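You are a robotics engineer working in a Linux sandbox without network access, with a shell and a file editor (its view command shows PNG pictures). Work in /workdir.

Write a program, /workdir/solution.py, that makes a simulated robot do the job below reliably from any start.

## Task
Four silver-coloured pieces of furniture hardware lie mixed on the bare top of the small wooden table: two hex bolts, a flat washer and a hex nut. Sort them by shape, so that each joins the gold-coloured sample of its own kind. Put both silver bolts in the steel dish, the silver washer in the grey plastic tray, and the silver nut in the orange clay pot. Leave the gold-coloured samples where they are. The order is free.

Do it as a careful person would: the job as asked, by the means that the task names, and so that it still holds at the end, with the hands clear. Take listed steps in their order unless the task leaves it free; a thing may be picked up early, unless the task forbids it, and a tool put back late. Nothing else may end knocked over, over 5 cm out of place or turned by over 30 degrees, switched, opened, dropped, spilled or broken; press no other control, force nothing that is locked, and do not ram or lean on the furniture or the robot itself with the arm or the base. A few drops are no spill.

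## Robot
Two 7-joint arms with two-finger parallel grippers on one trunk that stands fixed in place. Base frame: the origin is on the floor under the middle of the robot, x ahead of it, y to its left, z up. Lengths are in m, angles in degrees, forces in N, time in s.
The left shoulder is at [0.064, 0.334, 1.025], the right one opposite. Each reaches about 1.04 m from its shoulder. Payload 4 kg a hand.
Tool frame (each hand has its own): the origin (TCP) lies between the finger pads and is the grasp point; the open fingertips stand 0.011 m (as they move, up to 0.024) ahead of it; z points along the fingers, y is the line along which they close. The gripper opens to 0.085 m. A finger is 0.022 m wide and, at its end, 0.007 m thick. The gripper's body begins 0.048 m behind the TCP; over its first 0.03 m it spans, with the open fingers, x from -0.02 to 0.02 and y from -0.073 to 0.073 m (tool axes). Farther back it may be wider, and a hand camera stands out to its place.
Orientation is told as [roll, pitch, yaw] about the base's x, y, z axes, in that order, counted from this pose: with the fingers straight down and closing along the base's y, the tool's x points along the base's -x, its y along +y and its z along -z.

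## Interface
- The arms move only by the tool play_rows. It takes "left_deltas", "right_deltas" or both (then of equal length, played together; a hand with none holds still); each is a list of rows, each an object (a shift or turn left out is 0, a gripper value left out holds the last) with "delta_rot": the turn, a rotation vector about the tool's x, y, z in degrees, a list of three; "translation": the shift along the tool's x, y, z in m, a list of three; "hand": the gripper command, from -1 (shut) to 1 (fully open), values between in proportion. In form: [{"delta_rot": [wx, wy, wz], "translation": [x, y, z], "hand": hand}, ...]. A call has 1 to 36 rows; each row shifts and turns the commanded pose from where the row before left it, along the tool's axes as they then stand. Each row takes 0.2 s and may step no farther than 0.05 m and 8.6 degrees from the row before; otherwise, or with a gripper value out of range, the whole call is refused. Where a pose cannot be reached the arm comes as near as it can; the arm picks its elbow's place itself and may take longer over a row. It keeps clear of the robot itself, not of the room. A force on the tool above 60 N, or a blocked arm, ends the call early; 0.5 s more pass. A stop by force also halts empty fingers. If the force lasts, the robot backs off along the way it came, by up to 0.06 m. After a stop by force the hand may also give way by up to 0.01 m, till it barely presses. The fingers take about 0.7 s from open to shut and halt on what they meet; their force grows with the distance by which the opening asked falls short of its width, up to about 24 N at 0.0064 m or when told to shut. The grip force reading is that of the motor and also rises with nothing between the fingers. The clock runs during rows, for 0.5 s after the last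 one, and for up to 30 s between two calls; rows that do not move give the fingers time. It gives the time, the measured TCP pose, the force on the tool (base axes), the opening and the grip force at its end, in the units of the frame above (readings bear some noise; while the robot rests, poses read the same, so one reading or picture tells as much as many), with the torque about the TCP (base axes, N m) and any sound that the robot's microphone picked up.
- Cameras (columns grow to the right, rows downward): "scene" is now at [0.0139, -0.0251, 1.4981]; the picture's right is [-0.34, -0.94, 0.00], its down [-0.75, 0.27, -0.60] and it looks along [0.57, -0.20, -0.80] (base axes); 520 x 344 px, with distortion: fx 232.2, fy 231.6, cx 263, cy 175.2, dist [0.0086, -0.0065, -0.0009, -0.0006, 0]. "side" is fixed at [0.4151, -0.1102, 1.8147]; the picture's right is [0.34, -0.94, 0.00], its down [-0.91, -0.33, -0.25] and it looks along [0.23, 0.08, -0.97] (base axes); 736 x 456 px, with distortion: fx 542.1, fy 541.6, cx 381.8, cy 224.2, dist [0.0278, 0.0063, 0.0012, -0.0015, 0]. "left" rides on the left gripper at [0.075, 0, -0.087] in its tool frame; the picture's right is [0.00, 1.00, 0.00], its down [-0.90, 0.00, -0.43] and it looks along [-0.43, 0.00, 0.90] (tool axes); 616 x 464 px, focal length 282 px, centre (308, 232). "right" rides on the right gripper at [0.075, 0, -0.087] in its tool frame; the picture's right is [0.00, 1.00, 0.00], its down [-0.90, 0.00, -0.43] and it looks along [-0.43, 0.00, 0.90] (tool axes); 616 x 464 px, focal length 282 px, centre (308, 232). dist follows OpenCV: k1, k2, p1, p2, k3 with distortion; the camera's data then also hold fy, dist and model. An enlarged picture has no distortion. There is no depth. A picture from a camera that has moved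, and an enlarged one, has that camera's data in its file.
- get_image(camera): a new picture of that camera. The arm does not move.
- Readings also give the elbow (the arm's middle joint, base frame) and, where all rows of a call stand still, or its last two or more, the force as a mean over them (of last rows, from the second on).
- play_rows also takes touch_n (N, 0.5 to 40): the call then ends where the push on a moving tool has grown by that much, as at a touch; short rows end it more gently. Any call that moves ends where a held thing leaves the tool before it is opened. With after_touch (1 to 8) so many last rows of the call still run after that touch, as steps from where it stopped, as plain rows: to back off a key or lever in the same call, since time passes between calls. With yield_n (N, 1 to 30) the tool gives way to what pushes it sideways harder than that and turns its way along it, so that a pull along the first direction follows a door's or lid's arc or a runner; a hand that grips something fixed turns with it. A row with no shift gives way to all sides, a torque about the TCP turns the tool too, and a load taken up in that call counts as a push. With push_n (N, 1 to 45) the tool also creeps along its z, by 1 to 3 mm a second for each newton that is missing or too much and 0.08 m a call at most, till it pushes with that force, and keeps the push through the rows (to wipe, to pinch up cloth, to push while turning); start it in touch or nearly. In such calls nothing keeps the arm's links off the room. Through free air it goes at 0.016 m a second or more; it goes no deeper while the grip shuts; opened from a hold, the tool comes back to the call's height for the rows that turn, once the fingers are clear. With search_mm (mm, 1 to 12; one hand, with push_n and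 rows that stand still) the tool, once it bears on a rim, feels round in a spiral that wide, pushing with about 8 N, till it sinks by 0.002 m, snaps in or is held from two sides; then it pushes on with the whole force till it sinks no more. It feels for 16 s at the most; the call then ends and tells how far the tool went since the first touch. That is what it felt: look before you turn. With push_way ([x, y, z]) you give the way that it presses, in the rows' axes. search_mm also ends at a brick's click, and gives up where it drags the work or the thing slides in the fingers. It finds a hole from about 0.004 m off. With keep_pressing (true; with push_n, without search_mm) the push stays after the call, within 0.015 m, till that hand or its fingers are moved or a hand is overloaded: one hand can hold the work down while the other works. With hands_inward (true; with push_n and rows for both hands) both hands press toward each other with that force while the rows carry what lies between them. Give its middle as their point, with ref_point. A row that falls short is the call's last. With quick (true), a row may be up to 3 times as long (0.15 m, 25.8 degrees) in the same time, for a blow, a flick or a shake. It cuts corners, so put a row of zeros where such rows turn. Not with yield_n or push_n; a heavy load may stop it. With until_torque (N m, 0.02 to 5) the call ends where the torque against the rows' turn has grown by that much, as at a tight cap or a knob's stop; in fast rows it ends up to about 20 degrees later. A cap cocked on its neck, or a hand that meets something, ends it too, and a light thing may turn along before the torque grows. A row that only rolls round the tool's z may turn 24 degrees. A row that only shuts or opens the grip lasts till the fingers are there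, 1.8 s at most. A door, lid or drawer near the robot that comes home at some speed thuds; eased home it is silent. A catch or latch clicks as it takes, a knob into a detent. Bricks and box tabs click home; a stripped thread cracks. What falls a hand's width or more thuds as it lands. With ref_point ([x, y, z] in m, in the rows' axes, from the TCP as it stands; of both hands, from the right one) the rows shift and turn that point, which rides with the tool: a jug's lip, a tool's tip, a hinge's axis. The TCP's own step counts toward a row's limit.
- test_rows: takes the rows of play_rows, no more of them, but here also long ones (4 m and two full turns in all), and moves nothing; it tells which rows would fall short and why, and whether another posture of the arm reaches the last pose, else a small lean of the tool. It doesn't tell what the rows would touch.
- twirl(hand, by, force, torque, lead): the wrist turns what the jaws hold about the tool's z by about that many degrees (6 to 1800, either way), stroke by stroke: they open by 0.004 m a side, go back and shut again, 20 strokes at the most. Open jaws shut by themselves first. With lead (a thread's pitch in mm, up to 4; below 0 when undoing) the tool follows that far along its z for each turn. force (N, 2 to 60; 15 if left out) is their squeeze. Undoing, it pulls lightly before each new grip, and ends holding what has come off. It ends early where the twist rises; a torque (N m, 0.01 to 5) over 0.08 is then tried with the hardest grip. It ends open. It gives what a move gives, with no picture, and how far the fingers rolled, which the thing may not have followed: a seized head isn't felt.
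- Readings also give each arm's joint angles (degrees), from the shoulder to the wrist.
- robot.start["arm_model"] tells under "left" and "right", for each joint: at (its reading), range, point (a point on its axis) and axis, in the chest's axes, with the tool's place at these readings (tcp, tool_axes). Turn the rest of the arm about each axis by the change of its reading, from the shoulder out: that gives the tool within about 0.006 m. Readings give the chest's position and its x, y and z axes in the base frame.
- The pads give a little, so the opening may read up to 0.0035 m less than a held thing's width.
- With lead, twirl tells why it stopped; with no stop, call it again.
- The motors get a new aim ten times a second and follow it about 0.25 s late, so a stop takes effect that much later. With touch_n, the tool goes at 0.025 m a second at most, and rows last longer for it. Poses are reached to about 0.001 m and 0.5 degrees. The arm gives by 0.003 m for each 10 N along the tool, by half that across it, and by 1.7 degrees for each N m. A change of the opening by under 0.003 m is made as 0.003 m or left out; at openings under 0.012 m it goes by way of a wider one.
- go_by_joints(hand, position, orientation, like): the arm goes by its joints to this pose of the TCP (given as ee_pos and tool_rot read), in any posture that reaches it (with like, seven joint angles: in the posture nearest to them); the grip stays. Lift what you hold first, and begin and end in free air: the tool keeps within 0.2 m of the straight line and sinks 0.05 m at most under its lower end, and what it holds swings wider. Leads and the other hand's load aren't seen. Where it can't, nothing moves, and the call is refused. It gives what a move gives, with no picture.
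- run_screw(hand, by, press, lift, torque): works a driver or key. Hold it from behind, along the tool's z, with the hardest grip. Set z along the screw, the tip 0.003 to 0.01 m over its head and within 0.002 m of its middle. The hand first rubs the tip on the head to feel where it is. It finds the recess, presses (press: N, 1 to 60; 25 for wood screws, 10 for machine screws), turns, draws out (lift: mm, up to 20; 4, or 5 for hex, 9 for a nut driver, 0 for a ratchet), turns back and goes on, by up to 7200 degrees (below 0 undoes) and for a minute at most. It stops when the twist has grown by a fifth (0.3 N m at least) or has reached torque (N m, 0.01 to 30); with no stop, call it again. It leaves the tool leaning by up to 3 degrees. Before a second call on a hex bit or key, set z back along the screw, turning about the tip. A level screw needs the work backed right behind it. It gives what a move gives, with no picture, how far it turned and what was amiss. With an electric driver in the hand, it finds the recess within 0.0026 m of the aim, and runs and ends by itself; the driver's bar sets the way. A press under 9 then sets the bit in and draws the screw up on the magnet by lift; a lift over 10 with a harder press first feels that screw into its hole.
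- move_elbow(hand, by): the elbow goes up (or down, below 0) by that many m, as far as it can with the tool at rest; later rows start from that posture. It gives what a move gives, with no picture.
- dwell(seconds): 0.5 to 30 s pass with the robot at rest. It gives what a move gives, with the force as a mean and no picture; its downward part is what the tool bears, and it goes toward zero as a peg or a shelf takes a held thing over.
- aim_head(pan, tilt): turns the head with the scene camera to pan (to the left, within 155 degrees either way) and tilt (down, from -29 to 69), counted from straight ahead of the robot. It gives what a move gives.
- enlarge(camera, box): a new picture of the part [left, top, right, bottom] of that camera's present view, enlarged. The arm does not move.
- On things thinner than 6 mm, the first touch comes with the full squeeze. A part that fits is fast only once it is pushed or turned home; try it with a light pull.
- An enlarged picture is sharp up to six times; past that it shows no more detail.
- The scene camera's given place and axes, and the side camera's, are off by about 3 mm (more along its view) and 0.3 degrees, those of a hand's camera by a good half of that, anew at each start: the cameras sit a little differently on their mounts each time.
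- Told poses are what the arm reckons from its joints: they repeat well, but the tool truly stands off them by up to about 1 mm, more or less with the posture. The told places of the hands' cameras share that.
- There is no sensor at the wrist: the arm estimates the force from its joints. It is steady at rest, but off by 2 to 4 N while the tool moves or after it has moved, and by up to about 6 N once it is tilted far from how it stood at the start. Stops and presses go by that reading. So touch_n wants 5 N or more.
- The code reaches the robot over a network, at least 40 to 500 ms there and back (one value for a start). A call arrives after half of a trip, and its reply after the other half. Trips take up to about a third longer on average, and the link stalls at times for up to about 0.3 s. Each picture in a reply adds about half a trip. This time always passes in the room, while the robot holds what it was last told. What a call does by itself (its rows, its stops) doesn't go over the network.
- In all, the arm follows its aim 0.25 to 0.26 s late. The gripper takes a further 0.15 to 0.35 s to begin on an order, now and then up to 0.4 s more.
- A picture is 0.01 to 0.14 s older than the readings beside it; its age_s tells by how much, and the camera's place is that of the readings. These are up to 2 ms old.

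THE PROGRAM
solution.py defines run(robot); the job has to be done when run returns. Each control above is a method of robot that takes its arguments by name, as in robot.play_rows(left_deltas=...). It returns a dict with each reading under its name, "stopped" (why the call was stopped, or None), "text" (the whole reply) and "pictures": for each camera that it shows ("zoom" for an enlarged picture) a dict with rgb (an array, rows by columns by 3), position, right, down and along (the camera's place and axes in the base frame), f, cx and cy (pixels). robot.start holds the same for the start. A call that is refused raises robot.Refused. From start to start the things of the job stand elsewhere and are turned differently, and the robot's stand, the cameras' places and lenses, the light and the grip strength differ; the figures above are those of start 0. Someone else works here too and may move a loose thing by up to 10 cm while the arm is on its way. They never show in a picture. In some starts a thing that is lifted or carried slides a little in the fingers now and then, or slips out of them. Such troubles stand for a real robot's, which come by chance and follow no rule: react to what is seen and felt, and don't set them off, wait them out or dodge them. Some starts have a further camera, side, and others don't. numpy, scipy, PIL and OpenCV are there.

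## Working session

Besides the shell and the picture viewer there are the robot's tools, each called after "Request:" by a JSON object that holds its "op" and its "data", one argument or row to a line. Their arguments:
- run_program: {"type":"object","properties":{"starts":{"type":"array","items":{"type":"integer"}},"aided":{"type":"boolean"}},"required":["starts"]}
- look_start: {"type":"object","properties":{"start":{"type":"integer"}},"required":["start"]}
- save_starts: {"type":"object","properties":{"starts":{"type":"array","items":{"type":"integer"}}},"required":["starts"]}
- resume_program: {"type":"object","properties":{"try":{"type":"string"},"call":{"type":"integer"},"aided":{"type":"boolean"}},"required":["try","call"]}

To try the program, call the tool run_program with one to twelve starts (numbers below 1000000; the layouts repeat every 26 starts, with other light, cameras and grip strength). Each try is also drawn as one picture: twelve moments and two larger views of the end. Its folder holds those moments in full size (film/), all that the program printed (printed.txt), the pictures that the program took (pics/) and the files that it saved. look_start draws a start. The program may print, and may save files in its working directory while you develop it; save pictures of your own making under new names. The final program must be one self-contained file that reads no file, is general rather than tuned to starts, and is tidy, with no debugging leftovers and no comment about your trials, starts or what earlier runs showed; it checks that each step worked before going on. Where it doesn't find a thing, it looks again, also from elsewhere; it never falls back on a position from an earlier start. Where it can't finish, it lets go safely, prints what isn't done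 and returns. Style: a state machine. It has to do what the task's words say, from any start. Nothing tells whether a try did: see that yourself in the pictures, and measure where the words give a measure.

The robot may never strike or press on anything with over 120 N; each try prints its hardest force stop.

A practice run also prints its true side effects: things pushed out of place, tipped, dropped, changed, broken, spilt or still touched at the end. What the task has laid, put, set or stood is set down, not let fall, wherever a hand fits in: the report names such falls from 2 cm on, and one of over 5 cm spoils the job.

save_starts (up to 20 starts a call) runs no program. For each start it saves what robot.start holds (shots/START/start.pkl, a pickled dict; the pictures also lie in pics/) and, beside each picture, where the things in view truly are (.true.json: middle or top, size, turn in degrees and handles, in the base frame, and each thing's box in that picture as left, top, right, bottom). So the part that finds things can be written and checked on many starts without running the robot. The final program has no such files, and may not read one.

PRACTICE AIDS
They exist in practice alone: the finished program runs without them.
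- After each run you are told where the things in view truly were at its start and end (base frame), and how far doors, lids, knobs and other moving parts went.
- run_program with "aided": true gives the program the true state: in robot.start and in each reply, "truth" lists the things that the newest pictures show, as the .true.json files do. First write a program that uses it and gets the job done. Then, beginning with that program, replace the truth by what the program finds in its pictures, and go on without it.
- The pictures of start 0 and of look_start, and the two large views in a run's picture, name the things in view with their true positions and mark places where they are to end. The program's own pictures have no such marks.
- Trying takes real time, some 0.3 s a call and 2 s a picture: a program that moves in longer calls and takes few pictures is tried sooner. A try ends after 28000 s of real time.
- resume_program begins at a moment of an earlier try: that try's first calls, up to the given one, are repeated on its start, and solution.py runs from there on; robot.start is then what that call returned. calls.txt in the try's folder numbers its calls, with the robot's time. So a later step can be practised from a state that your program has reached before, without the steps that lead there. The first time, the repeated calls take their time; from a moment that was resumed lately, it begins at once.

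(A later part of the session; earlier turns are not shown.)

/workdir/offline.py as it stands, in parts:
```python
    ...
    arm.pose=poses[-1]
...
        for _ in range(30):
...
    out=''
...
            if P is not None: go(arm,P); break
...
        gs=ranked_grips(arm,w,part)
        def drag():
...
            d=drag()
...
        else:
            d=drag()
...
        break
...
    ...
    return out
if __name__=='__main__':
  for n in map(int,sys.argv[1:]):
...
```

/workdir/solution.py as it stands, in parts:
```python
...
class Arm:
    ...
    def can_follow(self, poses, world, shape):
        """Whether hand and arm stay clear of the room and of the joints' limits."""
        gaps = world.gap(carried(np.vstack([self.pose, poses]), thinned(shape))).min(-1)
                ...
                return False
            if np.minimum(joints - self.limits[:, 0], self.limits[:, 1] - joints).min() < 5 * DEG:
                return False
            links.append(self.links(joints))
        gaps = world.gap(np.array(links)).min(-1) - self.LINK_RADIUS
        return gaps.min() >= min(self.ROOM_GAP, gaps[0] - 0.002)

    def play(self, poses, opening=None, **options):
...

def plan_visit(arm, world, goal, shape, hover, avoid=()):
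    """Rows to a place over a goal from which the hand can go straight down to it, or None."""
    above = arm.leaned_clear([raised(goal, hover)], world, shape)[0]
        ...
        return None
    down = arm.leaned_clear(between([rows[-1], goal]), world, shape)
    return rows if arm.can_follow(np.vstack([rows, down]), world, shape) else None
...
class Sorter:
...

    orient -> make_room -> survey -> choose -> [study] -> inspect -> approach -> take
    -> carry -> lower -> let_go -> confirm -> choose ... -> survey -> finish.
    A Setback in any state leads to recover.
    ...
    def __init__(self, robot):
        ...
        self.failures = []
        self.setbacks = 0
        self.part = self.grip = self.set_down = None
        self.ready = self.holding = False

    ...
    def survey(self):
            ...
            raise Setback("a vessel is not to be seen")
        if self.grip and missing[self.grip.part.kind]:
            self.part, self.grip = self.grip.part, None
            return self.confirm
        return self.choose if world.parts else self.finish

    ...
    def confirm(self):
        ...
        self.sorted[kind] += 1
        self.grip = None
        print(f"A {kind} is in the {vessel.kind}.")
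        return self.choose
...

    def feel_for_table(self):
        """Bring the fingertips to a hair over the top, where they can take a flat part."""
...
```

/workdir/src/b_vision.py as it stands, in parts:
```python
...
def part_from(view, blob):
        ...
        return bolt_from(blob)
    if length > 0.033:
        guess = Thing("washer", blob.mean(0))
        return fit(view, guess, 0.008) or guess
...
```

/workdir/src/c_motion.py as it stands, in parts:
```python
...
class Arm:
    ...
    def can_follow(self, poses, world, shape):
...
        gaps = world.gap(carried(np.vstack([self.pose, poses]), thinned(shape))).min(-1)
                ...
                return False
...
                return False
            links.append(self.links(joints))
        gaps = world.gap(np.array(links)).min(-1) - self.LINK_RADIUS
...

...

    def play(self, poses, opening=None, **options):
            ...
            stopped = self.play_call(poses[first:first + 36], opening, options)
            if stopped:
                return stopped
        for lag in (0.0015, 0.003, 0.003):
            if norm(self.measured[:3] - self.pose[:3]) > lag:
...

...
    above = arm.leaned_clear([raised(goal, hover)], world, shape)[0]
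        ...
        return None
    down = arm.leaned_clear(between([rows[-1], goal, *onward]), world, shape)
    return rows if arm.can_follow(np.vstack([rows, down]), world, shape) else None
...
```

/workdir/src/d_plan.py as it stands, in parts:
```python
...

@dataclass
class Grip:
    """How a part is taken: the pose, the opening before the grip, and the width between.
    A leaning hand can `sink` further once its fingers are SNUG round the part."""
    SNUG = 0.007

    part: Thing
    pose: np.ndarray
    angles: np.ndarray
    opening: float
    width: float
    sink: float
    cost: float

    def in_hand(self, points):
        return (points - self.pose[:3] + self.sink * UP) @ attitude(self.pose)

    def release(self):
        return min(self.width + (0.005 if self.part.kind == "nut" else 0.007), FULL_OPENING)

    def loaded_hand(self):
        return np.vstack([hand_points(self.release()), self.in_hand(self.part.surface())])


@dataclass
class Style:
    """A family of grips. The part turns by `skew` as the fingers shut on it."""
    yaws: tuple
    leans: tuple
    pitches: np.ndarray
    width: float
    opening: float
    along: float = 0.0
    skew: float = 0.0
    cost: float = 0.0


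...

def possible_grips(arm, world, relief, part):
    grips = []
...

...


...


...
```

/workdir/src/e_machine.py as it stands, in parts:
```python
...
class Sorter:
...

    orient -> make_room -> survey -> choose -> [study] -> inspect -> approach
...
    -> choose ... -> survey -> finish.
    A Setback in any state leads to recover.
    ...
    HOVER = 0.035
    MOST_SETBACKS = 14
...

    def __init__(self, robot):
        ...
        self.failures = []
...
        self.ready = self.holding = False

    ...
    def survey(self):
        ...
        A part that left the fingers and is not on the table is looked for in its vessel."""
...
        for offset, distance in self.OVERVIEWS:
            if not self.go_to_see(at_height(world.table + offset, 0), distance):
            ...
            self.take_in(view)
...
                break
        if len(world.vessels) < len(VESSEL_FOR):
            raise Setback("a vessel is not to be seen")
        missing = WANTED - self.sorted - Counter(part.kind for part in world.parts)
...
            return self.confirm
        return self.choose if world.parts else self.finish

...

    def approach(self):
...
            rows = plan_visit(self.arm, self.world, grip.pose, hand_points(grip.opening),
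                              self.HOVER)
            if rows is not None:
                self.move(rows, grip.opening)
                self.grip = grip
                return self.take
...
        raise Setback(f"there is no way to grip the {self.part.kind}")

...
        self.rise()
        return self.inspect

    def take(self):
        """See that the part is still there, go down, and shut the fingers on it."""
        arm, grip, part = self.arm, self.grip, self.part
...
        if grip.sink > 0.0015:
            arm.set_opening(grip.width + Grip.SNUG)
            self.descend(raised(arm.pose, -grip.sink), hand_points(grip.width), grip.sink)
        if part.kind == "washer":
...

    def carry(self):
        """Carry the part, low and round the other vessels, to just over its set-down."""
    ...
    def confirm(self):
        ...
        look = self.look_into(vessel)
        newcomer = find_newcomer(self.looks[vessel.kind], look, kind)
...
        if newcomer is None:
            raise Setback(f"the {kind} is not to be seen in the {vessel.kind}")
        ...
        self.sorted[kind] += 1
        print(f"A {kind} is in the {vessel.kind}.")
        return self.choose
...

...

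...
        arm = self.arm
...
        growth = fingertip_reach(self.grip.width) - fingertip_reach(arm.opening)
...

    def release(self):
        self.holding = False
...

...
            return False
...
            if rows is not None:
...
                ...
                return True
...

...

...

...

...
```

```bash
cd /workdir && cat > t1.py <<'E'
from ed import *
# --- joint margins: tight on the way, generous at the end
sub(M,'''        """Whether hand and arm stay clear of the room and of the joints' limits."""''',
'''        """Whether hand and arm stay clear of the room and of the joints' limits, and end
        with enough play in the joints to get away again."""''')
sub(M,'''            if np.minimum(joints - self.limits[:, 0], self.limits[:, 1] - joints).min() < 5 * DEG:
                return False
            links.append(self.links(joints))
        gaps = world.gap(np.array(links)).min(-1) - self.LINK_RADIUS
        return gaps.min() >= min(self.ROOM_GAP, gaps[0] - 0.002)
''','''            if self.joint_play(joints) < 2 * DEG:
                return False
            links.append(self.links(joints))
        gaps = world.gap(np.array(links)).min(-1) - self.LINK_RADIUS
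        return (gaps.min() >= min(self.ROOM_GAP, gaps[0] - 0.002)
                and self.joint_play(joints) > 10 * DEG)

    def joint_play(self, joints):
        return np.minimum(joints - self.limits[:, 0], self.limits[:, 1] - joints).min()
''')
# --- grips
cut(P,'@dataclass\nclass Style','def possible_grips','''@dataclass
class Style:
    """A family of grips. The part turns by `skew` as the fingers shut on it."""
    yaws: tuple
    leans: tuple
    pitches: np.ndarray
    width: float
    opening: float
    along: float = 0.0
    skew: float = 0.0
    cost: float = 0.0


# For each part: how high the fingertips and the point of contact are over the table, and
# what a pitch of 10 degrees costs. Round shanks and thin washers want the whole pad down low.
FINGERTIP_HEIGHT = {"bolt": 0.0005, "washer": 0.0005, "nut": 0.003}
CONTACT_HEIGHT = {"bolt": 0.007, "washer": 0.0015, "nut": 0.010}
PITCH_COST = {"bolt": 0.4, "washer": 3.5, "nut": 0.25}
AWKWARD_COST = 2.5


def grip_styles(part):
    """The ways to take a part, the plainest first."""
    pitches = np.arange(-55, 56, 5)
    styles = []
    for play, cost in ((0.016, 0.0), (0.009, 0.7)):
        if part.kind == "washer":
            width = 2 * RADIUS["washer"]
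            styles.append(Style(range(0, 360, 10), (0,), np.arange(-36, 37, 2), width,
                                width + play, cost=cost))
        elif part.kind == "nut":
            styles += [Style(range(0, 360, 60), (-6, 0, 6), pitches, NUT_FLATS,
                             NUT_FLATS + play + abs(skew) / 5000,
                             skew=skew * DEG, cost=cost + abs(skew) / 6) for skew in (0, -15, 15)]
        else:
            styles.append(Style((90, 270), (0,), pitches, part.length,
                                part.length + play + 0.004, cost=cost + 3))
            styles += [Style((0, 180), (-12, -6, 0, 6, 12), pitches, 2 * SHANK_RADIUS,
                             0.016 + play + abs(skew) / 2500, part.length / 2 - 0.023,
                             skew * DEG, cost + abs(skew) / 7)
                       for skew in (0, -10, 10, -20, 20, -30, 30)]
    return sorted(styles, key=lambda style: style.cost)


def pad_middle(pitch, depth):
    """Level offset from the tip of the middle of a pitched pad, so high over its low corner."""
    slope = np.maximum(np.abs(np.tan(pitch)), 1e-6)
    corner = PAD_HALF * np.cos(pitch)
    span = np.clip(depth * (slope + 1 / slope), 0.005, 2 * PAD_HALF / np.cos(pitch))
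    return np.sign(pitch) * (corner + depth * slope - span / 2)


def pose_costs(arm, world, relief, poses, shape):
    """What each pose costs for its twist and its lack of room; infinite if it cannot be had."""
    twist = np.abs(arm.twist(poses))
    fit = (arm.overreach(poses) < 0) & (twist < arm.MAX_TWIST)
    costs = np.where(fit, 0.15 * twist ** 2, np.inf)
    if fit.any():
        points = carried(poses[fit], shape)
        room = sum(relief.rise(points, margin) < 0 for margin in (0.002, 0.004, 0.007, 0.014))
        gap = world.gap(carried(poses[fit], thinned(shape))).min(-1)
        costs[fit] += np.array([np.inf, 3, 1.2, 0.4, 0])[room]
        costs[fit] += np.where(gap > arm.ROOM_GAP, 120 * np.maximum(0.022 - gap, 0), np.inf)
    return costs


def grips_in_style(arm, world, relief, part, style):
    """The grips of one style that are in reach and touch nothing else."""
    held = replace(part, yaw=part.yaw + style.skew)
    angles = combinations(style.yaws, style.leans, style.pitches) * DEG + [held.yaw, 0, 0]
    yaw, lean, pitch = angles.T
    axes = tool_axes(angles)
    ahead = np.stack([np.cos(yaw), np.sin(yaw), 0 * yaw], 1)
    height = FINGERTIP_HEIGHT[part.kind]
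    places = (part.place(np.array([style.along, 0, height]))
              - ahead * pad_middle(pitch, CONTACT_HEIGHT[part.kind] - height)[:, None])
    lowest = [(axes[:, 2] @ finger_points(opening).T).min(1)
              for opening in (style.opening, style.width + Grip.SNUG, style.width)]
    places[:, 2] -= np.min(lowest, axis=0)
    sinks = np.min(lowest[1:], axis=0) - np.min(lowest, axis=0)
    poses = arm.pose_from(places, axes)
    costs = (style.cost + PITCH_COST[part.kind] * np.abs(pitch) / (10 * DEG) + 60 * lean ** 2
             + pose_costs(arm, world, relief, poses, hand_points(style.opening)))
    return [Grip(held, poses[i], angles[i], style.opening, style.width, sinks[i], costs[i])
            for i in np.flatnonzero(np.isfinite(costs))]


''')
open(P,'a').write('''

def awkwardness(arm, world, things, places):
    """By how much, in all, places lack the reach and the room for a hand from straight above."""
    wrists = at_height(places, arm.HAND_LENGTH)
    lacks = [norm(wrists - arm.shoulder) - arm.WRIST_REACH + 0.015, world.off_table(places) + 0.04,
             0.09 - world.gap(wrists), 0.09 - world.gap(at_height(places, 0.12))]
    lacks += [0.6 * HEIGHT[thing.kind] + 0.025 - thing.outside(places) for thing in things]
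    return np.clip(lacks, 0, None).sum(0)


def useful_shifts(arm, world, part):
    """Straight slides that bring a part to an easier place and past all else, the best first."""
    things = [*world.vessels.values(), *(other for other in world.parts if other is not part)]
    shifts = np.vstack([ring(way, 0, 24)[:, :2] for way in (0.025, 0.05, 0.075, 0.1, 0.14, 0.18)])
    gains = (awkwardness(arm, world, things, part.xy) - 0.1 * norm(shifts)
             - awkwardness(arm, world, things, part.xy + shifts))
    tracks = np.linspace(0, shifts, 16, axis=1)[:, :, None] + part.surface()[:, :2]
    gaps = np.min([thing.outside(tracks).min(-1) for thing in things], axis=0)
    free = gaps.min(1) > np.minimum(gaps[:, 0], 0.005) - 0.0005
    free &= world.off_table(part.xy + shifts) < -0.025
    return [shifts[i] for i in np.argsort(-gains) if free[i] and gains[i] > 0.004]


def possible_drags(arm, world, part):
    """Pairs of poses between which the shut fingertips, pressing on a part, can slide it."""
    relief, shape = world.relief(without=part), hand_points(0.0)
    yaws, tilts = np.arange(0, 360, 15), np.arange(-42, 43, 6)
    angles = np.vstack([combinations(yaws, tilts, [0]), combinations(yaws, [0], tilts)]) * DEG
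    if part.kind == "bolt":  # the lowest edge of the fingertips must lie across the shank
        angles = angles[np.abs(np.sin(angles[:, 0] + np.pi / 2 * (angles[:, 2] != 0))) > 0.7]
    axes = tool_axes(angles + [part.yaw, 0, 0])
    corners = combinations((-PAD_HALF, PAD_HALF), (-0.006, 0.006), [0]) @ np.swapaxes(axes, 1, 2)
    lowest = corners[..., 2:] < corners[..., 2:].min(1, keepdims=True) + 1e-4
    crest = at_height(part.xy, part.heights(part.xy))
    poses = arm.pose_from(crest - (corners * lowest).sum(1) / lowest.sum(1), axes)
    costs = pose_costs(arm, world, relief, poses, shape) + 2 * norm(poses[:, 3:5])
    order = np.argsort(costs)[:min(60, np.isfinite(costs).sum())]
    poses, costs = poses[order], costs[order]
    for shift in useful_shifts(arm, world, part)[:12] if len(poses) else ():
        step = np.pad(shift, (0, 4))
        totals = costs + np.max([pose_costs(arm, world, relief, poses + share * step, shape)
                                 for share in np.linspace(0, 1, 8)], axis=0)
        for i in np.argsort(totals)[:min(3, np.isfinite(totals).sum())]:
            yield poses[i], poses[i] + step
''')
sub(M,'''def plan_visit(arm, world, goal, shape, hover, avoid=()):
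    """Rows to a place over a goal from which the hand can go straight down to it, or None."""''',
'''def plan_visit(arm, world, goal, shape, hover, avoid=(), onward=()):
    """Rows to a place over a goal from which the hand can go straight down to it, and on
    through further poses, or None."""''')
sub(M,'between([rows[-1], goal]), world, shape)','between([rows[-1], goal, *onward]), world, shape)')
# --- machine
cut(S,'    def approach(self):','    def carry(self):','''    def approach(self):
        """Go to just over the best grip. A part that lies awkwardly is dragged out first;
        after trouble, the other of the two ways is tried."""
        grips = ranked_grips(self.arm, self.world, self.part)
        awkward = not grips or grips[0].cost > AWKWARD_COST
        drag_first = awkward != bool(self.failures_at(self.part) % 2)
        if drag_first and self.go_to_drag():
            return self.drag
        for grip in grips[:25]:
            rows = plan_visit(self.arm, self.world, grip.pose, hand_points(grip.opening),
                              self.HOVER)
            if rows is not None:
                self.move(rows, grip.opening)
                self.grip = grip
                return self.take
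        if not drag_first and self.go_to_drag():
            return self.drag
        raise Setback(f"there is no way to grip the {self.part.kind}")

    def drag(self):
        """Press lightly on the part and slide it into the open."""
        arm, (start, end) = self.arm, self.slide
        self.check_part()
        self.feel_down(start[2] - 0.014, f"the {self.part.kind}")
        if arm.measured[2] > start[2] + 0.012:
            raise Setback(f"the hand met something over the {self.part.kind}")
        pressed = raised(arm.pose, -0.003)
        self.move(between([arm.pose, pressed, pressed, pressed + end - start], 0.005))
        self.part.xy = self.part.xy + (end - start)[:2]
        self.rise()
        return self.inspect

    def take(self):
        """See that the part is still there, go down, and shut the fingers on it."""
        arm, grip, part = self.arm, self.grip, self.part
        self.check_part()
        self.descend(grip.pose, hand_points(grip.opening), 0.002)
        if grip.sink > 0.0015:
            arm.set_opening(grip.width + Grip.SNUG)
            self.descend(raised(arm.pose, -grip.sink), hand_points(grip.width), grip.sink)
        if part.kind == "washer":
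            self.pinch_off_table()
        arm.set_opening(0.0)
        self.holding = True
        self.check_hold(f"the fingers missed the {part.kind}")
        self.world.forget(part)
        self.astray.add(part.kind)
        grip.width = arm.opening
        return self.carry

''')
cut(S,'    def feel_for_table(self):','    def release(self):','''    def feel_down(self, lowest, what):
        """Go straight down until the fingers touch."""
        pose = self.arm.pose
        if not self.arm.play(between([pose, raised(pose, lowest - pose[2])], 0.0015), touch_n=6):
            raise Setback(f"the fingers did not feel {what}")

    def pinch_off_table(self):
        """Let the fingertips skim the top, and meet a flat part too gently to ride over it."""
        arm = self.arm
        self.feel_down(arm.pose[2] - 0.016, "the table")
        growth = fingertip_reach(self.grip.width) - fingertip_reach(arm.opening)
        self.move([raised(arm.pose, arm.measured[2] - arm.pose[2] + growth - 0.0005)])
        arm.set_opening(self.grip.width - 0.004)

''')
sub(S,'''        if stopped:
            self.move([raised(self.arm.pose, 0.003)])
''','''        if stopped:
            self.move([raised(self.arm.pose, self.arm.measured[2] - self.arm.pose[2] + 0.0005)])
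''')
sub(S,'''    # Checks that the states share
''','''    def go_to_drag(self):
        """Travel, with the fingers shutting, to just over the part, if a drag can help."""
        if self.drags >= self.MOST_DRAGS:
            return False
        for start, end in possible_drags(self.arm, self.world, self.part):
            rows = plan_visit(self.arm, self.world, start, hand_points(0.0), 0.025, onward=[end])
            if rows is not None:
                self.drags += 1
                self.slide = start, end
                self.move(rows, 0.0)
                return True
        return False

    # Checks that the states share
''')
sub(S,'''    def check_vessel(self):''','''    def check_part(self):
        view = self.snap()
        if seen_gone(view, self.part):
            self.world.forget(self.part)
            self.take_in(view)
            raise Setback(f"the {self.part.kind} is not where it was")

    def check_vessel(self):''')
sub(S,'''    MOST_SETBACKS = 14
''','''    MOST_SETBACKS = 14
    MOST_DRAGS = 10
''')
sub(S,'''        self.setbacks = 0
        self.part = self.grip = self.set_down = None
''','''        self.astray = set()
        self.setbacks = self.drags = 0
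        self.part = self.grip = self.slide = self.set_down = None
''')
sub(S,'''            missing = WANTED - self.sorted - Counter(part.kind for part in world.parts)
            if len(world.vessels) == len(VESSEL_FOR) and not missing:
                break
''','''            sure = sum(self.failures_at(part) < 2 for part in world.parts)
            complete = sure >= sum((WANTED - self.sorted).values())
            if complete and len(world.vessels) == len(VESSEL_FOR):
                break
''')
sub(S,'''        if self.grip and missing[self.grip.part.kind]:
            self.part, self.grip = self.grip.part, None
            return self.confirm
''','''        missing = WANTED - self.sorted - Counter(part.kind for part in world.parts)
        if not complete and self.astray & set(missing):
            self.part = Thing((self.astray & set(missing)).pop(), np.zeros(2))
            return self.confirm
''')
sub(S,'''        world = self.world
        for offset, distance in self.OVERVIEWS:''','''        world, complete = self.world, False
        for offset, distance in self.OVERVIEWS:''')
sub(S,'''        newcomer = find_newcomer(self.looks[vessel.kind], look, kind)
''','''        newcomer = find_newcomer(self.looks[vessel.kind], look, kind)
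        self.astray.discard(kind)
''')
sub(S,'''        self.grip = None
        print(f"A {kind}''','''        print(f"A {kind}''')
sub(S,'''    orient -> make_room -> survey -> choose -> [study] -> inspect -> approach -> take
    -> carry -> lower -> let_go -> confirm -> choose ... -> survey -> finish.''','''    orient -> make_room -> survey -> choose -> [study] -> inspect -> approach
    -> [drag -> inspect -> approach] -> take -> carry -> lower -> let_go -> confirm
    -> choose ... -> survey -> finish.''')
sub('dev.txt','approach take','approach drag take')
sub('dev.txt','''            if name == "make_room"''','''            if name == "drag": extra = "%s by %s" % (self.slide[0].round(3), (self.slide[1] - self.slide[0])[:2].round(3))
            if name == "make_room"''')
E
python3 t1.py && cat > offline.py.new <<'E'
E
python3 - <<'E'
s=open('/workdir/offline.py').read()
i=s.index("if __name__=='__main__':")
s=s[:i]+'''def setup(n):
    r=R(); r.start=load(n); arm=Arm(r,'right'); w=true_world(n); idle=Arm(r,'left')
    idle.joints=np.radians([18,-30,0,85,0,110,149]); t,a,_,_=idle.forward(idle.joints); idle.pose=idle.pose_from(t,a)
    if w.table[0]<.6: w.other_arm=idle.spheres()
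    arm.joints=arm.facing(25*DEG,[5,0,85,0,85,0]); t,a,_,_=arm.forward(arm.joints); arm.pose=arm.pose_from(t,a)
    return arm,w
def visit(arm,w,pose,shape,hover,avoid=(),onward=()):
    P=plan_visit(arm,w,pose,shape,hover,avoid,onward)
    if P is None: return False
    go(arm,np.vstack([P,arm.leaned_clear(between([P[-1],pose,*onward]),w,shape)])); return True
def straighten(arm):
    if abs(arm.joints[2])>25*DEG:
        for _ in range(30):
            j=arm.joints.copy(); j[2]*=.8; j=arm.inverse(j,arm.pose)
            if j is not None: arm.joints=j
def do(arm,w,part):
    out=''
    for k in range(4):
        straighten(arm)
        for v in itertools.islice(viewpoints(arm,w,part.middle(),.21,part),24):
            P=plan_travel(arm,w,v,hand_points(.085),.04,tries=8)
            if P is not None: go(arm,P); break
        else: return out+' NO VIEW'
        sh=share_in_sight(carried(arm.pose,CAMERA_PLACE[None])[0],w,part)
        if sh<1: out+=' sight%.2f'%sh
        gs=ranked_grips(arm,w,part)
        def drag():
            for a,b in possible_drags(arm,w,part):
                if visit(arm,w,a,hand_points(0.),.025,onward=[b]):
                    part.xy=part.xy+(b-a)[:2]; return ' (c%.1f drag %s tilt %.0f)'%(gs[0].cost if gs else 99,((b-a)[:2]*1000).round(),norm(a[3:5])/DEG)
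        if not gs or gs[0].cost>AWKWARD_COST:
            d=drag()
            if d: out+=d; continue
        for i,g in enumerate(gs[:25]):
            if visit(arm,w,g.pose,hand_points(g.opening),.035): break
        else:
            d=drag()
            if d: out+=d; continue
            return out+' NO GRIP %d'%len(gs)
        break
    else: return out+' NO END'
    w.parts=[p for p in w.parts if p is not part]
    shape=g.loaded_hand(); V=w.vessels[VESSEL_FOR[part.kind]]
    for j,(c,p) in enumerate(set_downs(arm,w,w.relief(),g)[:20]):
        if visit(arm,w,p,shape,.01,[v for v in w.vessels.values() if v is not V]): break
    else: return out+' NO DROP'
    m=carried(p,g.in_hand(part.middle())[None])[0]; fall=(m[2]-TOP-FLOOR[V.kind]-HEIGHT[part.kind]/2)*1000-13*(part.kind=='nut')
    if out or i or j or g.cost>1.6 or fall>15:
        out+=' #%d rel %d %s op%.0f c%.1f | #%d fall %.0f tilt %.0f'%(i,round(wrap(g.angles[0]-part.yaw)/DEG),np.round(g.angles[1:]/DEG),g.opening*1000,g.cost,j,fall,norm(p[3:5])/DEG)
    return out
if __name__=='__main__':
  for n in map(int,sys.argv[1:]):
    arm,w=setup(n)
    for part in sorted(w.parts,key=lambda p:norm(p.xy-arm.shoulder[:2])):
        t0=time.time(); xy=part.xy-w.table; out=do(arm,w,part)
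        if out: print(n,part.kind,xy.round(2),out,'t%.0f'%(time.time()-t0),flush=True)
'''
open('/workdir/offline.py','w').write(s)
E
rm offline.py.new; export OMP_NUM_THREADS=1; python3 offline.py $(seq 0 12) > o1.txt 2>&1 & python3 offline.py $(seq 13 25) > o2.txt 2>&1; wait; cat o1.txt o2.txt
```

```text
0 nut [-0.12 -0.15]  #0 rel -120 [ 6. 20.] op40 c1.2 | #0 fall 15 tilt 19 t2
1 nut [-0.1  -0.03]  #0 rel 0 [ 0. 20.] op40 c0.5 | #0 fall 18 tilt 21 t2
1 bolt [ 0.01 -0.28]  sight0.79 #0 rel -180 [0. 5.] op25 c2.1 | #0 fall 12 tilt 10 t2
2 nut [-0.03 -0.11]  #0 rel 120 [ 0. 15.] op40 c0.9 | #0 fall 17 tilt 16 t2
3 nut [-0.17 -0.03]  #0 rel -120 [ 0. 35.] op40 c0.9 | #0 fall 19 tilt 28 t2
3 washer [ 0.01 -0.08]  (c4.3 drag [-75.   0.] tilt 12) #0 rel -30 [0. 0.] op56 c0.0 | #0 fall 11 tilt 14 t2
4 bolt [-0.23  0.04]  #0 rel 0 [0. 0.] op32 c0.1 | #0 fall 15 tilt 0 t1
5 nut [-0.18 -0.08]  #0 rel 0 [ 0. 40.] op40 c1.0 | #0 fall 26 tilt 40 t2
6 nut [-0.15 -0.16]  #0 rel 0 [ 0. 20.] op40 c0.5 | #0 fall 16 tilt 13 t2
6 bolt [-0.13  0.12]  #0 rel -180 [0. 0.] op32 c0.1 | #0 fall 15 tilt 1 t1
7 nut [-0.07 -0.06]  #0 rel 60 [  0. -15.] op40 c0.7 | #1 fall 17 tilt 16 t2
8 nut [-0.2  -0.13]  #0 rel 120 [ 0. 20.] op40 c0.5 | #0 fall 15 tilt 11 t2
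8 bolt [-0.23 -0.04]  #0 rel -180 [0. 0.] op32 c0.2 | #0 fall 15 tilt 0 t1
9 bolt [-0.23 -0.21]  #0 rel -180 [0. 0.] op32 c0.3 | #0 fall 15 tilt 0 t1
9 bolt [-0.18  0.26]  #0 rel -180 [-6. 20.] op32 c2.2 | #0 fall 9 tilt 0 t2
10 nut [ 0.01 -0.25]  #0 rel 60 [ 6. 30.] op40 c1.4 | #0 fall 23 tilt 37 t2
11 bolt [-0.19 -0.27]  #0 rel -180 [0. 0.] op32 c0.1 | #0 fall 15 tilt 0 t1
12 nut [-0.08  0.07]  #0 rel 60 [-6. 30.] op40 c1.4 | #0 fall 23 tilt 38 t3
13 nut [-0.23 -0.19]  #0 rel 0 [ 0. 20.] op40 c0.5 | #0 fall 18 tilt 22 t2
13 washer [-0.17  0.22]  (c4.2 drag [-26. -97.] tilt 18) #0 rel 0 [0. 0.] op56 c0.0 | #0 fall 8 tilt 5 t2
14 nut [-0.14 -0.14]  #0 rel 0 [ 0. 20.] op40 c0.5 | #0 fall 16 tilt 13 t2
14 bolt [-0.13  0.03]  #0 rel 0 [0. 0.] op32 c0.7 | #0 fall 15 tilt 0 t1
14 bolt [-0.13  0.28]  #0 rel -180 [ 0. 35.] op32 c1.8 | #0 fall 11 tilt 32 t2
15 bolt [-0.21  0.1 ]  #0 rel 0 [0. 0.] op32 c0.0 | #0 fall 15 tilt 0 t1
16 bolt [-0.14 -0.2 ]  #0 rel 0 [0. 0.] op32 c0.0 | #0 fall 15 tilt 0 t2
17 nut [-0.13  0.08]  #0 rel -120 [ 0. 35.] op40 c0.9 | #0 fall 25 tilt 38 t2
18 nut [-0.22 -0.21]  #0 rel -60 [ 0. 30.] op40 c0.8 | #0 fall 24 tilt 32 t2
19 nut [-0.07 -0.25]  #0 rel 0 [ 0. 20.] op40 c1.1 | #0 fall 16 tilt 15 t4
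19 bolt [-0.23 -0.04]  #0 rel -180 [0. 0.] op32 c0.2 | #0 fall 15 tilt 0 t2
19 bolt [0.04 0.19]  (c11.0 drag [   0. -180.] tilt 30) sight0.96 (c2.6 drag [ 12. -22.] tilt 0) #0 rel 0 [0. 0.] op32 c0.0 | #0 fall 15 tilt 0 t5
20 bolt [-0.18 -0.08]  #0 rel -180 [0. 0.] op32 c0.1 | #0 fall 15 tilt 0 t1
20 bolt [-0.1   0.28]  (c6.5 drag [-87. -50.] tilt 30) #0 rel -180 [ 0. 10.] op32 c0.4 | #0 fall 12 tilt 0 t3
21 nut [-0.12 -0.24]  #0 rel -180 [ 0. 20.] op40 c0.5 | #0 fall 17 tilt 16 t4
21 bolt [-0.21  0.08]  #0 rel -180 [0. 0.] op32 c0.3 | #0 fall 15 tilt 0 t2
22 nut [-0.14 -0.03]  #0 rel 60 [ 0. 20.] op40 c0.5 | #0 fall 17 tilt 17 t2
23 nut [ 0.06 -0.25]  #0 rel -120 [ 6. 25.] op40 c1.3 | #0 fall 23 tilt 34 t2
24 nut [-0.09 -0.09]  #0 rel 0 [ 0. 35.] op40 c0.9 | #0 fall 25 tilt 38 t2
24 washer [ 0.03 -0.04]  (c2.8 drag [-50.   0.] tilt 12) #0 rel -160 [0. 0.] op56 c0.0 | #0 fall 11 tilt 16 t2
```

```bash
cd /workdir && cat rv.py; cat > t1.py <<'E'
from rv import *
L=log('8s19')
ims=[]
for i in range(6,14):
    v=view_of(L[i]); w=world_of(L[i])
    if isinstance(v,tuple): v=v[0]
    print(i,[(p.kind,p.xy.round(3).tolist()) for p in find_parts(v,w) if p.xy[1]<0])
    c=v.project(np.array([.307,-.055,.806])).astype(int); im=pic(L[i])['rgb'][...,::-1]
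    if 30<c[0]<580 and 30<c[1]<430: ims.append(cv2.resize(im[c[1]-30:c[1]+30,c[0]-30:c[0]+30],None,fx=4,fy=4))
cv2.imwrite('v/a.png',np.hstack(ims))
E
rm -f v/a.png; OMP_NUM_THREADS=1 python3 t1.py; python3 build.py dev
```

```text
from offline import *
from show import log,pic,folder
def world_of(e):
    w=World(e['table']); w.vessels={v['kind']:Thing(**v) for v in e['vessels']}; w.parts=[Thing(**v) for v in e['parts']]; return w
def view_of(e):
    w=world_of(e); return View(pic(e),e['hidden']).balanced(w),w
def col(x):
    o=cv2.applyColorMap(np.clip(np.nan_to_num(x)*255,0,255).astype(np.uint8),cv2.COLORMAP_JET); o[np.isnan(x)]=0; return np.ascontiguousarray(o[::-1,::-1])
def rgb(e,v,pl,h): return np.ascontiguousarray(cv2.remap(pic(e)['rgb'],np.float32(v.project(at_height(pl,h))),None,1)[::-1,::-1,::-1])
def tag(im,s): cv2.putText(im,s,(2,12),0,.42,(0,255,255),1); return im
6 [('washer', [0.305, -0.056])]
7 [('nut', [0.307, -0.053])]
8 [('nut', [0.308, -0.054])]
9 [('nut', [0.31, -0.054])]
10 []
11 []
12 []
13 []
1697 lines
```

View /workdir/v/a.png

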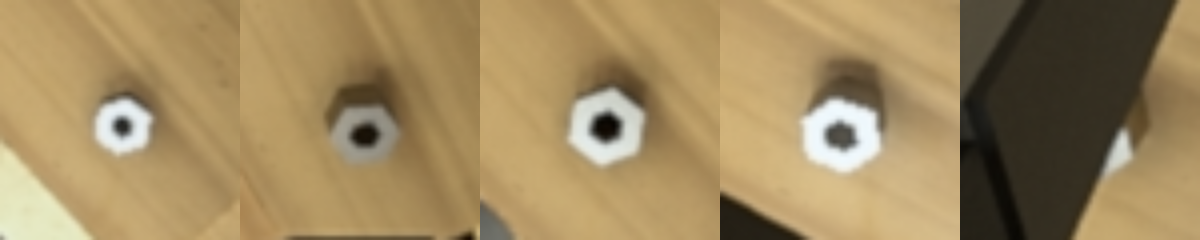

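```bash
cd /workdir && python3 - <<'E'
from ed import *
sub(V,'''    if length > 0.033:
        guess = Thing("washer"''','''    if length > 0.036:
        guess = Thing("washer"''')
E
python3 build.py dev
```

```text
1697 lines
```

Request:
{"op": "run_program", "data": {
  "starts": [19,3,20,13,24,14]
}}

```text
start 19: the program ran to its end; ended at 313 s after 156 calls; force stops 0; side effects: none; picture: runs/013_start19/film.png
truly, at the start (base frame, m): hex bolt middle [0.543, 0.357, 0.81], turned 76.0 degrees; steel parts dish middle [0.469, 0.22, 0.816], turned -90.0 degrees; hex bolt middle [0.267, 0.131, 0.808], turned -51.0 degrees; flat washer middle [0.457, 0.127, 0.801], turned -92.0 degrees; mini paint tray middle [0.499, 0.01, 0.817], turned -90.0 degrees; hex nut middle [0.43, -0.082, 0.806], turned 108.0 degrees; clay pot middle [0.469, 0.36, 0.839], turned -90.0 degrees; flat washer middle [0.539, 0.01, 0.804], turned -90.0 degrees; hex bolt middle [0.469, 0.22, 0.814], turned -90.0 degrees; hex nut middle [0.469, 0.36, 0.811], turned -90.0 degrees; gas alarm test key middle [0.712, 0.17, 1.23], slid to -0.0 (shut 0.0, open 0.004)
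truly, at the end (base frame, m): hex bolt middle [0.494, 0.219, 0.814], turned -89.0 degrees; steel parts dish middle [0.469, 0.22, 0.816], turned -90.0 degrees; hex bolt middle [0.458, 0.227, 0.811], turned 89.0 degrees; flat washer middle [0.466, 0.026, 0.804], turned 178.0 degrees; mini paint tray middle [0.499, 0.01, 0.817], turned -90.0 degrees; hex nut middle [0.471, 0.358, 0.824], turned 68.0 degrees; clay pot middle [0.47, 0.36, 0.839], turned -91.0 degrees; gas alarm test key middle [0.712, 0.17, 1.23], slid to -0.0 (shut 0.0, open 0.004); hex bolt middle [0.47, 0.22, 0.814], turned -88.0 degrees
truly, parts that move: gas alarm test key slides from 0 (shut) to 4 (open) mm: -0 at the start, -0 to -0 on the way, -0 at the end; furnace service switch turns from -25 (shut) to 25 (open) degrees: 25 at the start, 25 to 25 on the way, 25 at the end
A nut is in the pot.
take: the bolt is not where it was
carry: the bolt has slipped
A bolt is in the dish.
carry: the washer has slipped
A washer is in the tray.
drag: the hand ended off its aim
A bolt is in the dish.
inspect: no bolt is where one was seen
Done: all four parts were seen in their vessels.

start 3: the program ran to its end; ended at 224 s after 122 calls; force stops 0; side effects: none; picture: runs/013_start3/film.png
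truly, at the start (base frame, m): hex bolt middle [0.703, 0.003, 0.81], turned -177.0 degrees; steel parts dish middle [0.83, -0.06, 0.816], turned -90.0 degrees; hex bolt middle [0.641, -0.235, 0.808], turned 91.0 degrees; flat washer middle [0.806, -0.155, 0.801], turned 40.0 degrees; mini paint tray middle [0.86, -0.27, 0.817], turned -90.0 degrees; hex nut middle [0.634, -0.108, 0.806], turned 149.0 degrees; clay pot middle [0.83, 0.08, 0.839], turned -90.0 degrees; furnace service switch middle [0.312, 0.315, 0.865], turned to 25.0 degrees (shut -25.0, open 25.0); furnace mode dial middle [0.35, 0.46, 0.86], turned to 0.0 degrees (shut 0.0, open 120.0)
truly, at the end (base frame, m): hex bolt middle [0.854, -0.062, 0.814], turned 73.0 degrees; steel parts dish middle [0.83, -0.06, 0.816], turned -90.0 degrees; hex bolt middle [0.814, -0.058, 0.812], turned 87.0 degrees; flat washer middle [0.838, -0.272, 0.804], turned -112.0 degrees; mini paint tray middle [0.86, -0.27, 0.817], turned -90.0 degrees; hex nut middle [0.82, 0.082, 0.824], turned 109.0 degrees; clay pot middle [0.83, 0.08, 0.839], turned -91.0 degrees; gas alarm test key middle [1.012, -0.08, 1.23], slid to -0.0 (shut 0.0, open 0.004)
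truly, parts that move: furnace service switch turns from -25 (shut) to 25 (open) degrees: 25 at the start, 25 to 25 on the way, 25 at the end; furnace mode dial turns from 0 (shut) to 120 (open) degrees: 0 at the start, 0 to 0 on the way, 0 at the end; gas alarm test key slides from 0 (shut) to 4 (open) mm: -0 at the start, -0 to -0 on the way, -0 at the end
A bolt is in the dish.
A nut is in the pot.
take: the bolt is not where it was
A bolt is in the dish.
A washer is in the tray.
Done: all four parts were seen in their vessels.

start 20: the program ran to its end; ended at 231 s after 113 calls; force stops 0; side effects: none; picture: runs/013_start20/film.png
truly, at the start (base frame, m): hex bolt middle [0.647, 0.195, 0.81], turned -122.0 degrees; steel parts dish middle [0.683, -0.03, 0.816], turned -90.0 degrees; hex bolt middle [0.568, -0.158, 0.808], turned 155.0 degrees; flat washer middle [0.594, 0.127, 0.801], turned 133.0 degrees; mini paint tray middle [0.713, -0.24, 0.817], turned -90.0 degrees; hex nut middle [0.576, -0.036, 0.806], turned -92.0 degrees; clay pot middle [0.683, 0.11, 0.839], turned -90.0 degrees; hex nut middle [0.683, 0.11, 0.811], turned -90.0 degrees; hex bolt middle [0.683, -0.03, 0.814], turned -90.0 degrees
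truly, at the end (base frame, m): hex bolt middle [0.699, -0.028, 0.813], turned 95.0 degrees; steel parts dish middle [0.683, -0.03, 0.816], turned -90.0 degrees; hex bolt middle [0.663, -0.027, 0.812], turned 90.0 degrees; flat washer middle [0.69, -0.241, 0.804], turned -58.0 degrees; mini paint tray middle [0.713, -0.24, 0.817], turned -90.0 degrees; hex nut middle [0.677, 0.111, 0.824], turned -81.0 degrees; clay pot middle [0.683, 0.11, 0.839], turned -90.0 degrees; gas alarm test key middle [0.962, -0.08, 1.23], slid to -0.0 (shut 0.0, open 0.004); hex bolt middle [0.683, -0.03, 0.814], turned -90.0 degrees
truly, parts that move: gas alarm test key slides from 0 (shut) to 4 (open) mm: -0 at the start, -0 to -0 on the way, -0 at the end
A bolt is in the dish.
A nut is in the pot.
take: the washer is not where it was
A washer is in the tray.
A bolt is in the dish.
Done: all four parts were seen in their vessels.

start 13: the program ran to its end; ended at 250 s after 119 calls; force stops 0; side effects: none; picture: runs/013_start13/film.png
truly, at the start (base frame, m): hex bolt middle [0.672, 0.067, 0.81], turned -132.0 degrees; steel parts dish middle [0.773, -0.03, 0.816], turned -90.0 degrees; hex bolt middle [0.632, -0.18, 0.808], turned 60.0 degrees; flat washer middle [0.68, 0.145, 0.801], turned 37.0 degrees; mini paint tray middle [0.803, -0.24, 0.817], turned -90.0 degrees; hex nut middle [0.621, -0.269, 0.806], turned 24.0 degrees; clay pot middle [0.773, 0.11, 0.839], turned -90.0 degrees; furnace service switch middle [0.362, 0.315, 0.865], turned to 25.0 degrees (shut -25.0, open 25.0)
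truly, at the end (base frame, m): hex bolt middle [0.799, -0.029, 0.814], turned 81.0 degrees; steel parts dish middle [0.773, -0.03, 0.816], turned -90.0 degrees; hex bolt middle [0.749, -0.037, 0.811], turned -78.0 degrees; flat washer middle [0.785, -0.237, 0.804], turned -39.0 degrees; mini paint tray middle [0.803, -0.24, 0.817], turned -90.0 degrees; hex nut middle [0.769, 0.114, 0.824], turned 30.0 degrees; clay pot middle [0.773, 0.11, 0.839], turned -90.0 degrees; gas alarm test key middle [1.062, -0.08, 1.23], slid to -0.0 (shut 0.0, open 0.004); hex bolt middle [0.773, -0.03, 0.814], turned -89.0 degrees
truly, parts that move: furnace service switch turns from -25 (shut) to 25 (open) degrees: 25 at the start, 25 to 25 on the way, 25 at the end; gas alarm test key slides from 0 (shut) to 4 (open) mm: -0 at the start, -0 to -0 on the way, -0 at the end; furnace mode dial turns from 0 (shut) to 120 (open) degrees: 0 at the start, 0 to 0 on the way, 0 at the end
A nut is in the pot.
A bolt is in the dish.
A bolt is in the dish.
carry: the washer has slipped
recover: the washer has slipped
A washer is in the tray.
Done: all four parts were seen in their vessels.

start 24: the program ran to its end; ended at 205 s after 109 calls; force stops 0; side effects: none; picture: runs/013_start24/film.png
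truly, at the start (base frame, m): hex bolt middle [0.546, -0.075, 0.81], turned -64.0 degrees; steel parts dish middle [0.836, -0.03, 0.816], turned -90.0 degrees; hex bolt middle [0.595, -0.342, 0.808], turned -38.0 degrees; flat washer middle [0.783, -0.124, 0.801], turned -178.0 degrees; mini paint tray middle [0.866, -0.24, 0.817], turned -90.0 degrees; hex nut middle [0.656, -0.167, 0.806], turned -12.0 degrees; clay pot middle [0.836, 0.11, 0.839], turned -90.0 degrees; furnace service switch middle [0.262, 0.315, 0.865], turned to 25.0 degrees (shut -25.0, open 25.0)
truly, at the end (base frame, m): hex bolt middle [0.86, -0.031, 0.814], turned 71.0 degrees; steel parts dish middle [0.836, -0.03, 0.816], turned -90.0 degrees; hex bolt middle [0.816, -0.027, 0.812], turned 88.0 degrees; flat washer middle [0.843, -0.24, 0.804], turned 19.0 degrees; mini paint tray middle [0.866, -0.24, 0.817], turned -90.0 degrees; hex nut middle [0.837, 0.108, 0.824], turned 46.0 degrees; clay pot middle [0.836, 0.11, 0.839], turned -90.0 degrees; gas alarm test key middle [0.962, -0.08, 1.23], slid to -0.0 (shut 0.0, open 0.004)
truly, parts that move: furnace service switch turns from -25 (shut) to 25 (open) degrees: 25 at the start, 25 to 25 on the way, 25 at the end; gas alarm test key slides from 0 (shut) to 4 (open) mm: -0 at the start, -0 to -0 on the way, -0 at the end
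A bolt is in the dish.
A bolt is in the dish.
A nut is in the pot.
A washer is in the tray.
Done: all four parts were seen in their vessels.

start 14: the program ran to its end; ended at 185 s after 94 calls; force stops 0; side effects: none; picture: runs/013_start14/film.png
truly, at the start (base frame, m): hex bolt middle [0.622, 0.2, 0.81], turned -139.0 degrees; steel parts dish middle [0.715, -0.03, 0.816], turned -90.0 degrees; hex bolt middle [0.624, -0.047, 0.808], turned 101.0 degrees; flat washer middle [0.569, -0.061, 0.801], turned 145.0 degrees; mini paint tray middle [0.745, -0.24, 0.817], turned -90.0 degrees; hex nut middle [0.611, -0.22, 0.806], turned 6.0 degrees; clay pot middle [0.715, 0.11, 0.839], turned -90.0 degrees; furnace service switch middle [0.262, 0.315, 0.865], turned to 25.0 degrees (shut -25.0, open 25.0)
truly, at the end (base frame, m): hex bolt middle [0.74, -0.023, 0.814], turned 92.0 degrees; steel parts dish middle [0.715, -0.03, 0.816], turned -90.0 degrees; hex bolt middle [0.693, -0.023, 0.812], turned 79.0 degrees; flat washer middle [0.728, -0.237, 0.804], turned -17.0 degrees; mini paint tray middle [0.745, -0.24, 0.817], turned -90.0 degrees; hex nut middle [0.713, 0.11, 0.824], turned 34.0 degrees; clay pot middle [0.715, 0.11, 0.839], turned -90.0 degrees; gas alarm test key middle [0.962, -0.08, 1.23], slid to -0.0 (shut 0.0, open 0.004); hex bolt middle [0.715, -0.03, 0.814], turned -90.0 degrees
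truly, parts that move: furnace service switch turns from -25 (shut) to 25 (open) degrees: 25 at the start, 25 to 25 on the way, 25 at the end; gas alarm test key slides from 0 (shut) to 4 (open) mm: -0 at the start, -0 to -0 on the way, -0 at the end; furnace mode dial turns from 0 (shut) to 120 (open) degrees: 0 at the start, 0 to 0 on the way, 0 at the end
A nut is in the pot.
A washer is in the tray.
A bolt is in the dish.
A bolt is in the dish.
Done: all four parts were seen in their vessels.
```

```bash
cd /workdir; grep -n -A14 -B4 "^drag" runs/013_start19/trace.txt | cut -c1-330; echo; grep -B3 -A3 "left the tool" runs/013_start19/trace.txt runs/013_start13/trace.txt -h| cut -c1-200; grep -h -A1 "^drag" runs/013_start{3,20,13,24}/trace.txt | cut -c1-220
```

```text
41-confirm t214 cpu0.5 p42 tip [ 0.4616 -0.0202  0.9405] tilt 15 j3 -4 op 0.0853 tray(0.5015,0.0111,180) washer(0.4611,0.0112,180) washer(0.5416,0.0112,0)
42-inspect t220 cpu0.6 p44 tip [0.5102 0.3103 0.9107] tilt 25 j3 -7 op 0.0853 bolt(0.5457,0.3599,256,L40) of 1
43-approach t225 cpu0.8 p44 tip [0.5463 0.365  0.8655] tilt 30 j3 -9 op 0.0000 angles [230.   0.   0.] skew -256 cost 0.0 sink 0.0000
44-   stop: stopped in row 5 (right hand): the force on the tool changed by as much as was asked; the  F [ 0.7  0.4 -0.5]
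45:drag t246 cpu0.1 p45 tip [0.5474 0.1868 0.8142] tilt 31 j3 -18 op 0.0000 [ 0.546  0.365  0.818  0.523  0.013 -3.117] by [ 0.   -0.18]
46-recover t251 cpu0.1 p45 tip [0.5477 0.1857 0.8661] tilt 31 j3 -17 op 0.0127 
47-survey t258 cpu0.4 p46 tip [0.4402 0.1016 1.2143] tilt 20 j3 -17 op 0.0853 table [0.505 0.175] pot(0.4721,0.3617,0) dish(0.4713,0.2216,0) tray(0.5015,0.0111,180) bolt(0.5457,0.3599,256,L40) bolt(0.5461,0.1763,258,L44)
48-inspect t263 cpu0.5 p48 tip [0.5117 0.1386 0.8915] tilt 15 j3 -13 op 0.0853 bolt(0.5456,0.1734,256,L40) of 2
49-approach t270 cpu1.5 p48 tip [0.547  0.176  0.8415] tilt 12 j3 -24 op 0.0317 angles [256.  -6.  10.] skew 0 cost 2.3 sink 0.0000
50-take t276 cpu0.0 p49 tip [0.5464 0.1758 0.8033] tilt 12 j3 -23 op 0.0096 
51-carry t284 cpu0.3 p49 tip [0.4952 0.2139 0.8442] tilt 11 j3 12 op 0.0096 
52-lower t287 cpu0.1 p51 tip [0.4954 0.2141 0.8154] tilt 11 j3 12 op 0.0096 
53-let_go t292 cpu0.1 p51 tip [0.4956 0.2136 0.8599] tilt 11 j3 12 op 0.0164 
54-confirm t299 cpu0.3 p53 tip [0.4432 0.183  0.9367] tilt 15 j3 -23 op 0.0853 dish(0.4713,0.2218,0) bolt(0.4720,0.2224,88,L49) bolt(0.4596,0.2324,279,L46) bolt(0.4980,0.2258,86,L44)
55-inspect t305 cpu0.5 p55 tip [0.4926 0.3206 0.8866] tilt 27 j3 -9 op 0.0853 bolt(0.5457,0.3599,256,L40) of 0
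56-recover t307 cpu0.1 p55 tip [0.4925 0.3203 0.8908] tilt 27 j3 -10 op 0.0853 
57-survey t313 cpu0.4 p56 tip [0.44   0.1009 1.2141] tilt 20 j3 -22 op 0.0853 table [0.505 0.175] pot(0.4721,0.3617,0) dish(0.4713,0.2218,0) tray(0.5015,0.0111,180)
58-finish t313 cpu0.0 p56 tip [0.44   0.1009 1.2141] tilt 20 j3 -22 op 0.0853 

inspect t83 cpu0.6 p18 tip [0.2899 0.015  0.8928] tilt 15 j3 6 op 0.0853 bolt(0.3246,0.0503,130,L50) of 3
approach t90 cpu1.6 p18 tip [0.3233 0.0517 0.8352] tilt 0 j3 -12 op 0.0325 angles [310.   0.   0.] skew 0 cost 0.3 sink 0.0000
take t94 cpu0.0 p19 tip [0.3232 0.0515 0.8007] tilt 0 j3 -12 op 0.0081 
   stop: stopped in row 26 (right hand): the held thing left the tool; the commanded pose is now th F [ 0.   0.1 -0.1]
carry t100 cpu0.2 p19 tip [0.4114 0.1715 0.8469] tilt 0 j3 29 op 0.0000 
recover t102 cpu0.1 p19 tip [0.4119 0.172  0.8618] tilt 0 j3 30 op 0.0127 
survey t109 cpu0.5 p20 tip [0.4394 0.1003 1.2158] tilt 20 j3 8 op 0.0853 table [0.505 0.175] pot(0.4721,0.3617,0) dish(0.4713,0.2216,0) tray(0.5025,0.0121,0) washer(0.4602,0.1303,0) bolt(0.5470,0.3640
--
approach t156 cpu1.5 p31 tip [0.4603 0.129  0.8332] tilt 0 j3 -16 op 0.0564 angles [230.   0.   0.] skew 0 cost 0.0 sink 0.0000
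   stop: stopped in row 7 (right hand): the force on the tool changed by as much as was asked; the  F [-0.2  1.3  1.7]
take t164 cpu0.0 p32 tip [0.4598 0.1287 0.7988] tilt 0 j3 -16 op 0.0380 
   stop: stopped in row 17 (right hand): the held thing left the tool; the commanded pose is now th F [-1.1  0.3  0.2]
carry t169 cpu0.1 p32 tip [0.4738 0.0556 0.848 ] tilt 0 j3 6 op 0.0000 
recover t171 cpu0.1 p32 tip [0.4743 0.0557 0.8648] tilt 0 j3 6 op 0.0127 
survey t208 cpu3.2 p40 tip [0.6273 0.3189 0.8764] tilt 30 j3 -6 op 0.0853 table [0.505 0.175] pot(0.4721,0.3617,0) dish(0.4713,0.2216,0) tray(0.5027,0.0121,180) bolt(0.5470,0.3640,258,L40)
--
approach t178 cpu1.1 p33 tip [0.637  0.0511 0.8333] tilt 0 j3 1 op 0.0564 angles [210.   0.   0.] skew 0 cost 0.0 sink 0.0000
   stop: stopped in row 6 (right hand): the force on the tool changed by as much as was asked; the  F [-2.5  0.7  0.6]
take t190 cpu0.1 p34 tip [0.6374 0.0513 0.7992] tilt 0 j3 1 op 0.0380 
   stop: stopped in row 24 (right hand): the held thing left the tool; the commanded pose is now th F [-0.1  1.  -2. ]
carry t195 cpu0.1 p34 tip [ 0.7627 -0.1885  0.8502] tilt 5 j3 22 op 0.0065 
recover t197 cpu0.1 p34 tip [ 0.7623 -0.1882  0.8655] tilt 5 j3 22 op 0.0000 
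recover t198 cpu0.1 p34 tip [ 0.7623 -0.1881  0.8652] tilt 5 j3 22 op 0.0127 
drag t177 cpu0.1 p35 tip [ 0.7408 -0.1543  0.8357] tilt 12 j3 0 op 0.0000 [ 0.816 -0.154  0.805  0.054 -0.202 -2.88 ] by [-0.075  0.   ]
inspect t179 cpu0.5 p37 tip [ 0.6808 -0.1699  0.8849] tilt 15 j3 -0 op 0.0851 washer(0.7321,-0.1565,0) of 1
--
drag t192 cpu0.1 p35 tip [0.5636 0.1489 0.8539] tilt 30 j3 -0 op 0.0000 [ 0.65   0.198  0.818  0.361 -0.379 -3.952] by [-0.087 -0.05 ]
inspect t197 cpu0.6 p37 tip [0.5235 0.1098 0.8935] tilt 15 j3 -27 op 0.0853 bolt(0.5609,0.1469,59,L40) of 1
--
drag t168 cpu0.1 p31 tip [0.6666 0.0559 0.8357] tilt 18 j3 2 op 0.0000 [ 0.69   0.152  0.806  0.157 -0.272 -2.618] by [-0.026 -0.097]
inspect t172 cpu0.6 p33 tip [0.6143 0.0231 0.8836] tilt 15 j3 0 op 0.0853 washer(0.6352,0.0504,0) of 1
--
drag t163 cpu0.1 p33 tip [ 0.7422 -0.1218  0.8351] tilt 12 j3 -7 op 0.0000 [ 0.793 -0.122  0.805  0.054 -0.202 -2.88 ] by [-0.05  0.  ]
inspect t165 cpu0.5 p35 tip [ 0.6829 -0.1396  0.8843] tilt 15 j3 -8 op 0.0851 washer(0.7327,-0.1248,0) of 1
```

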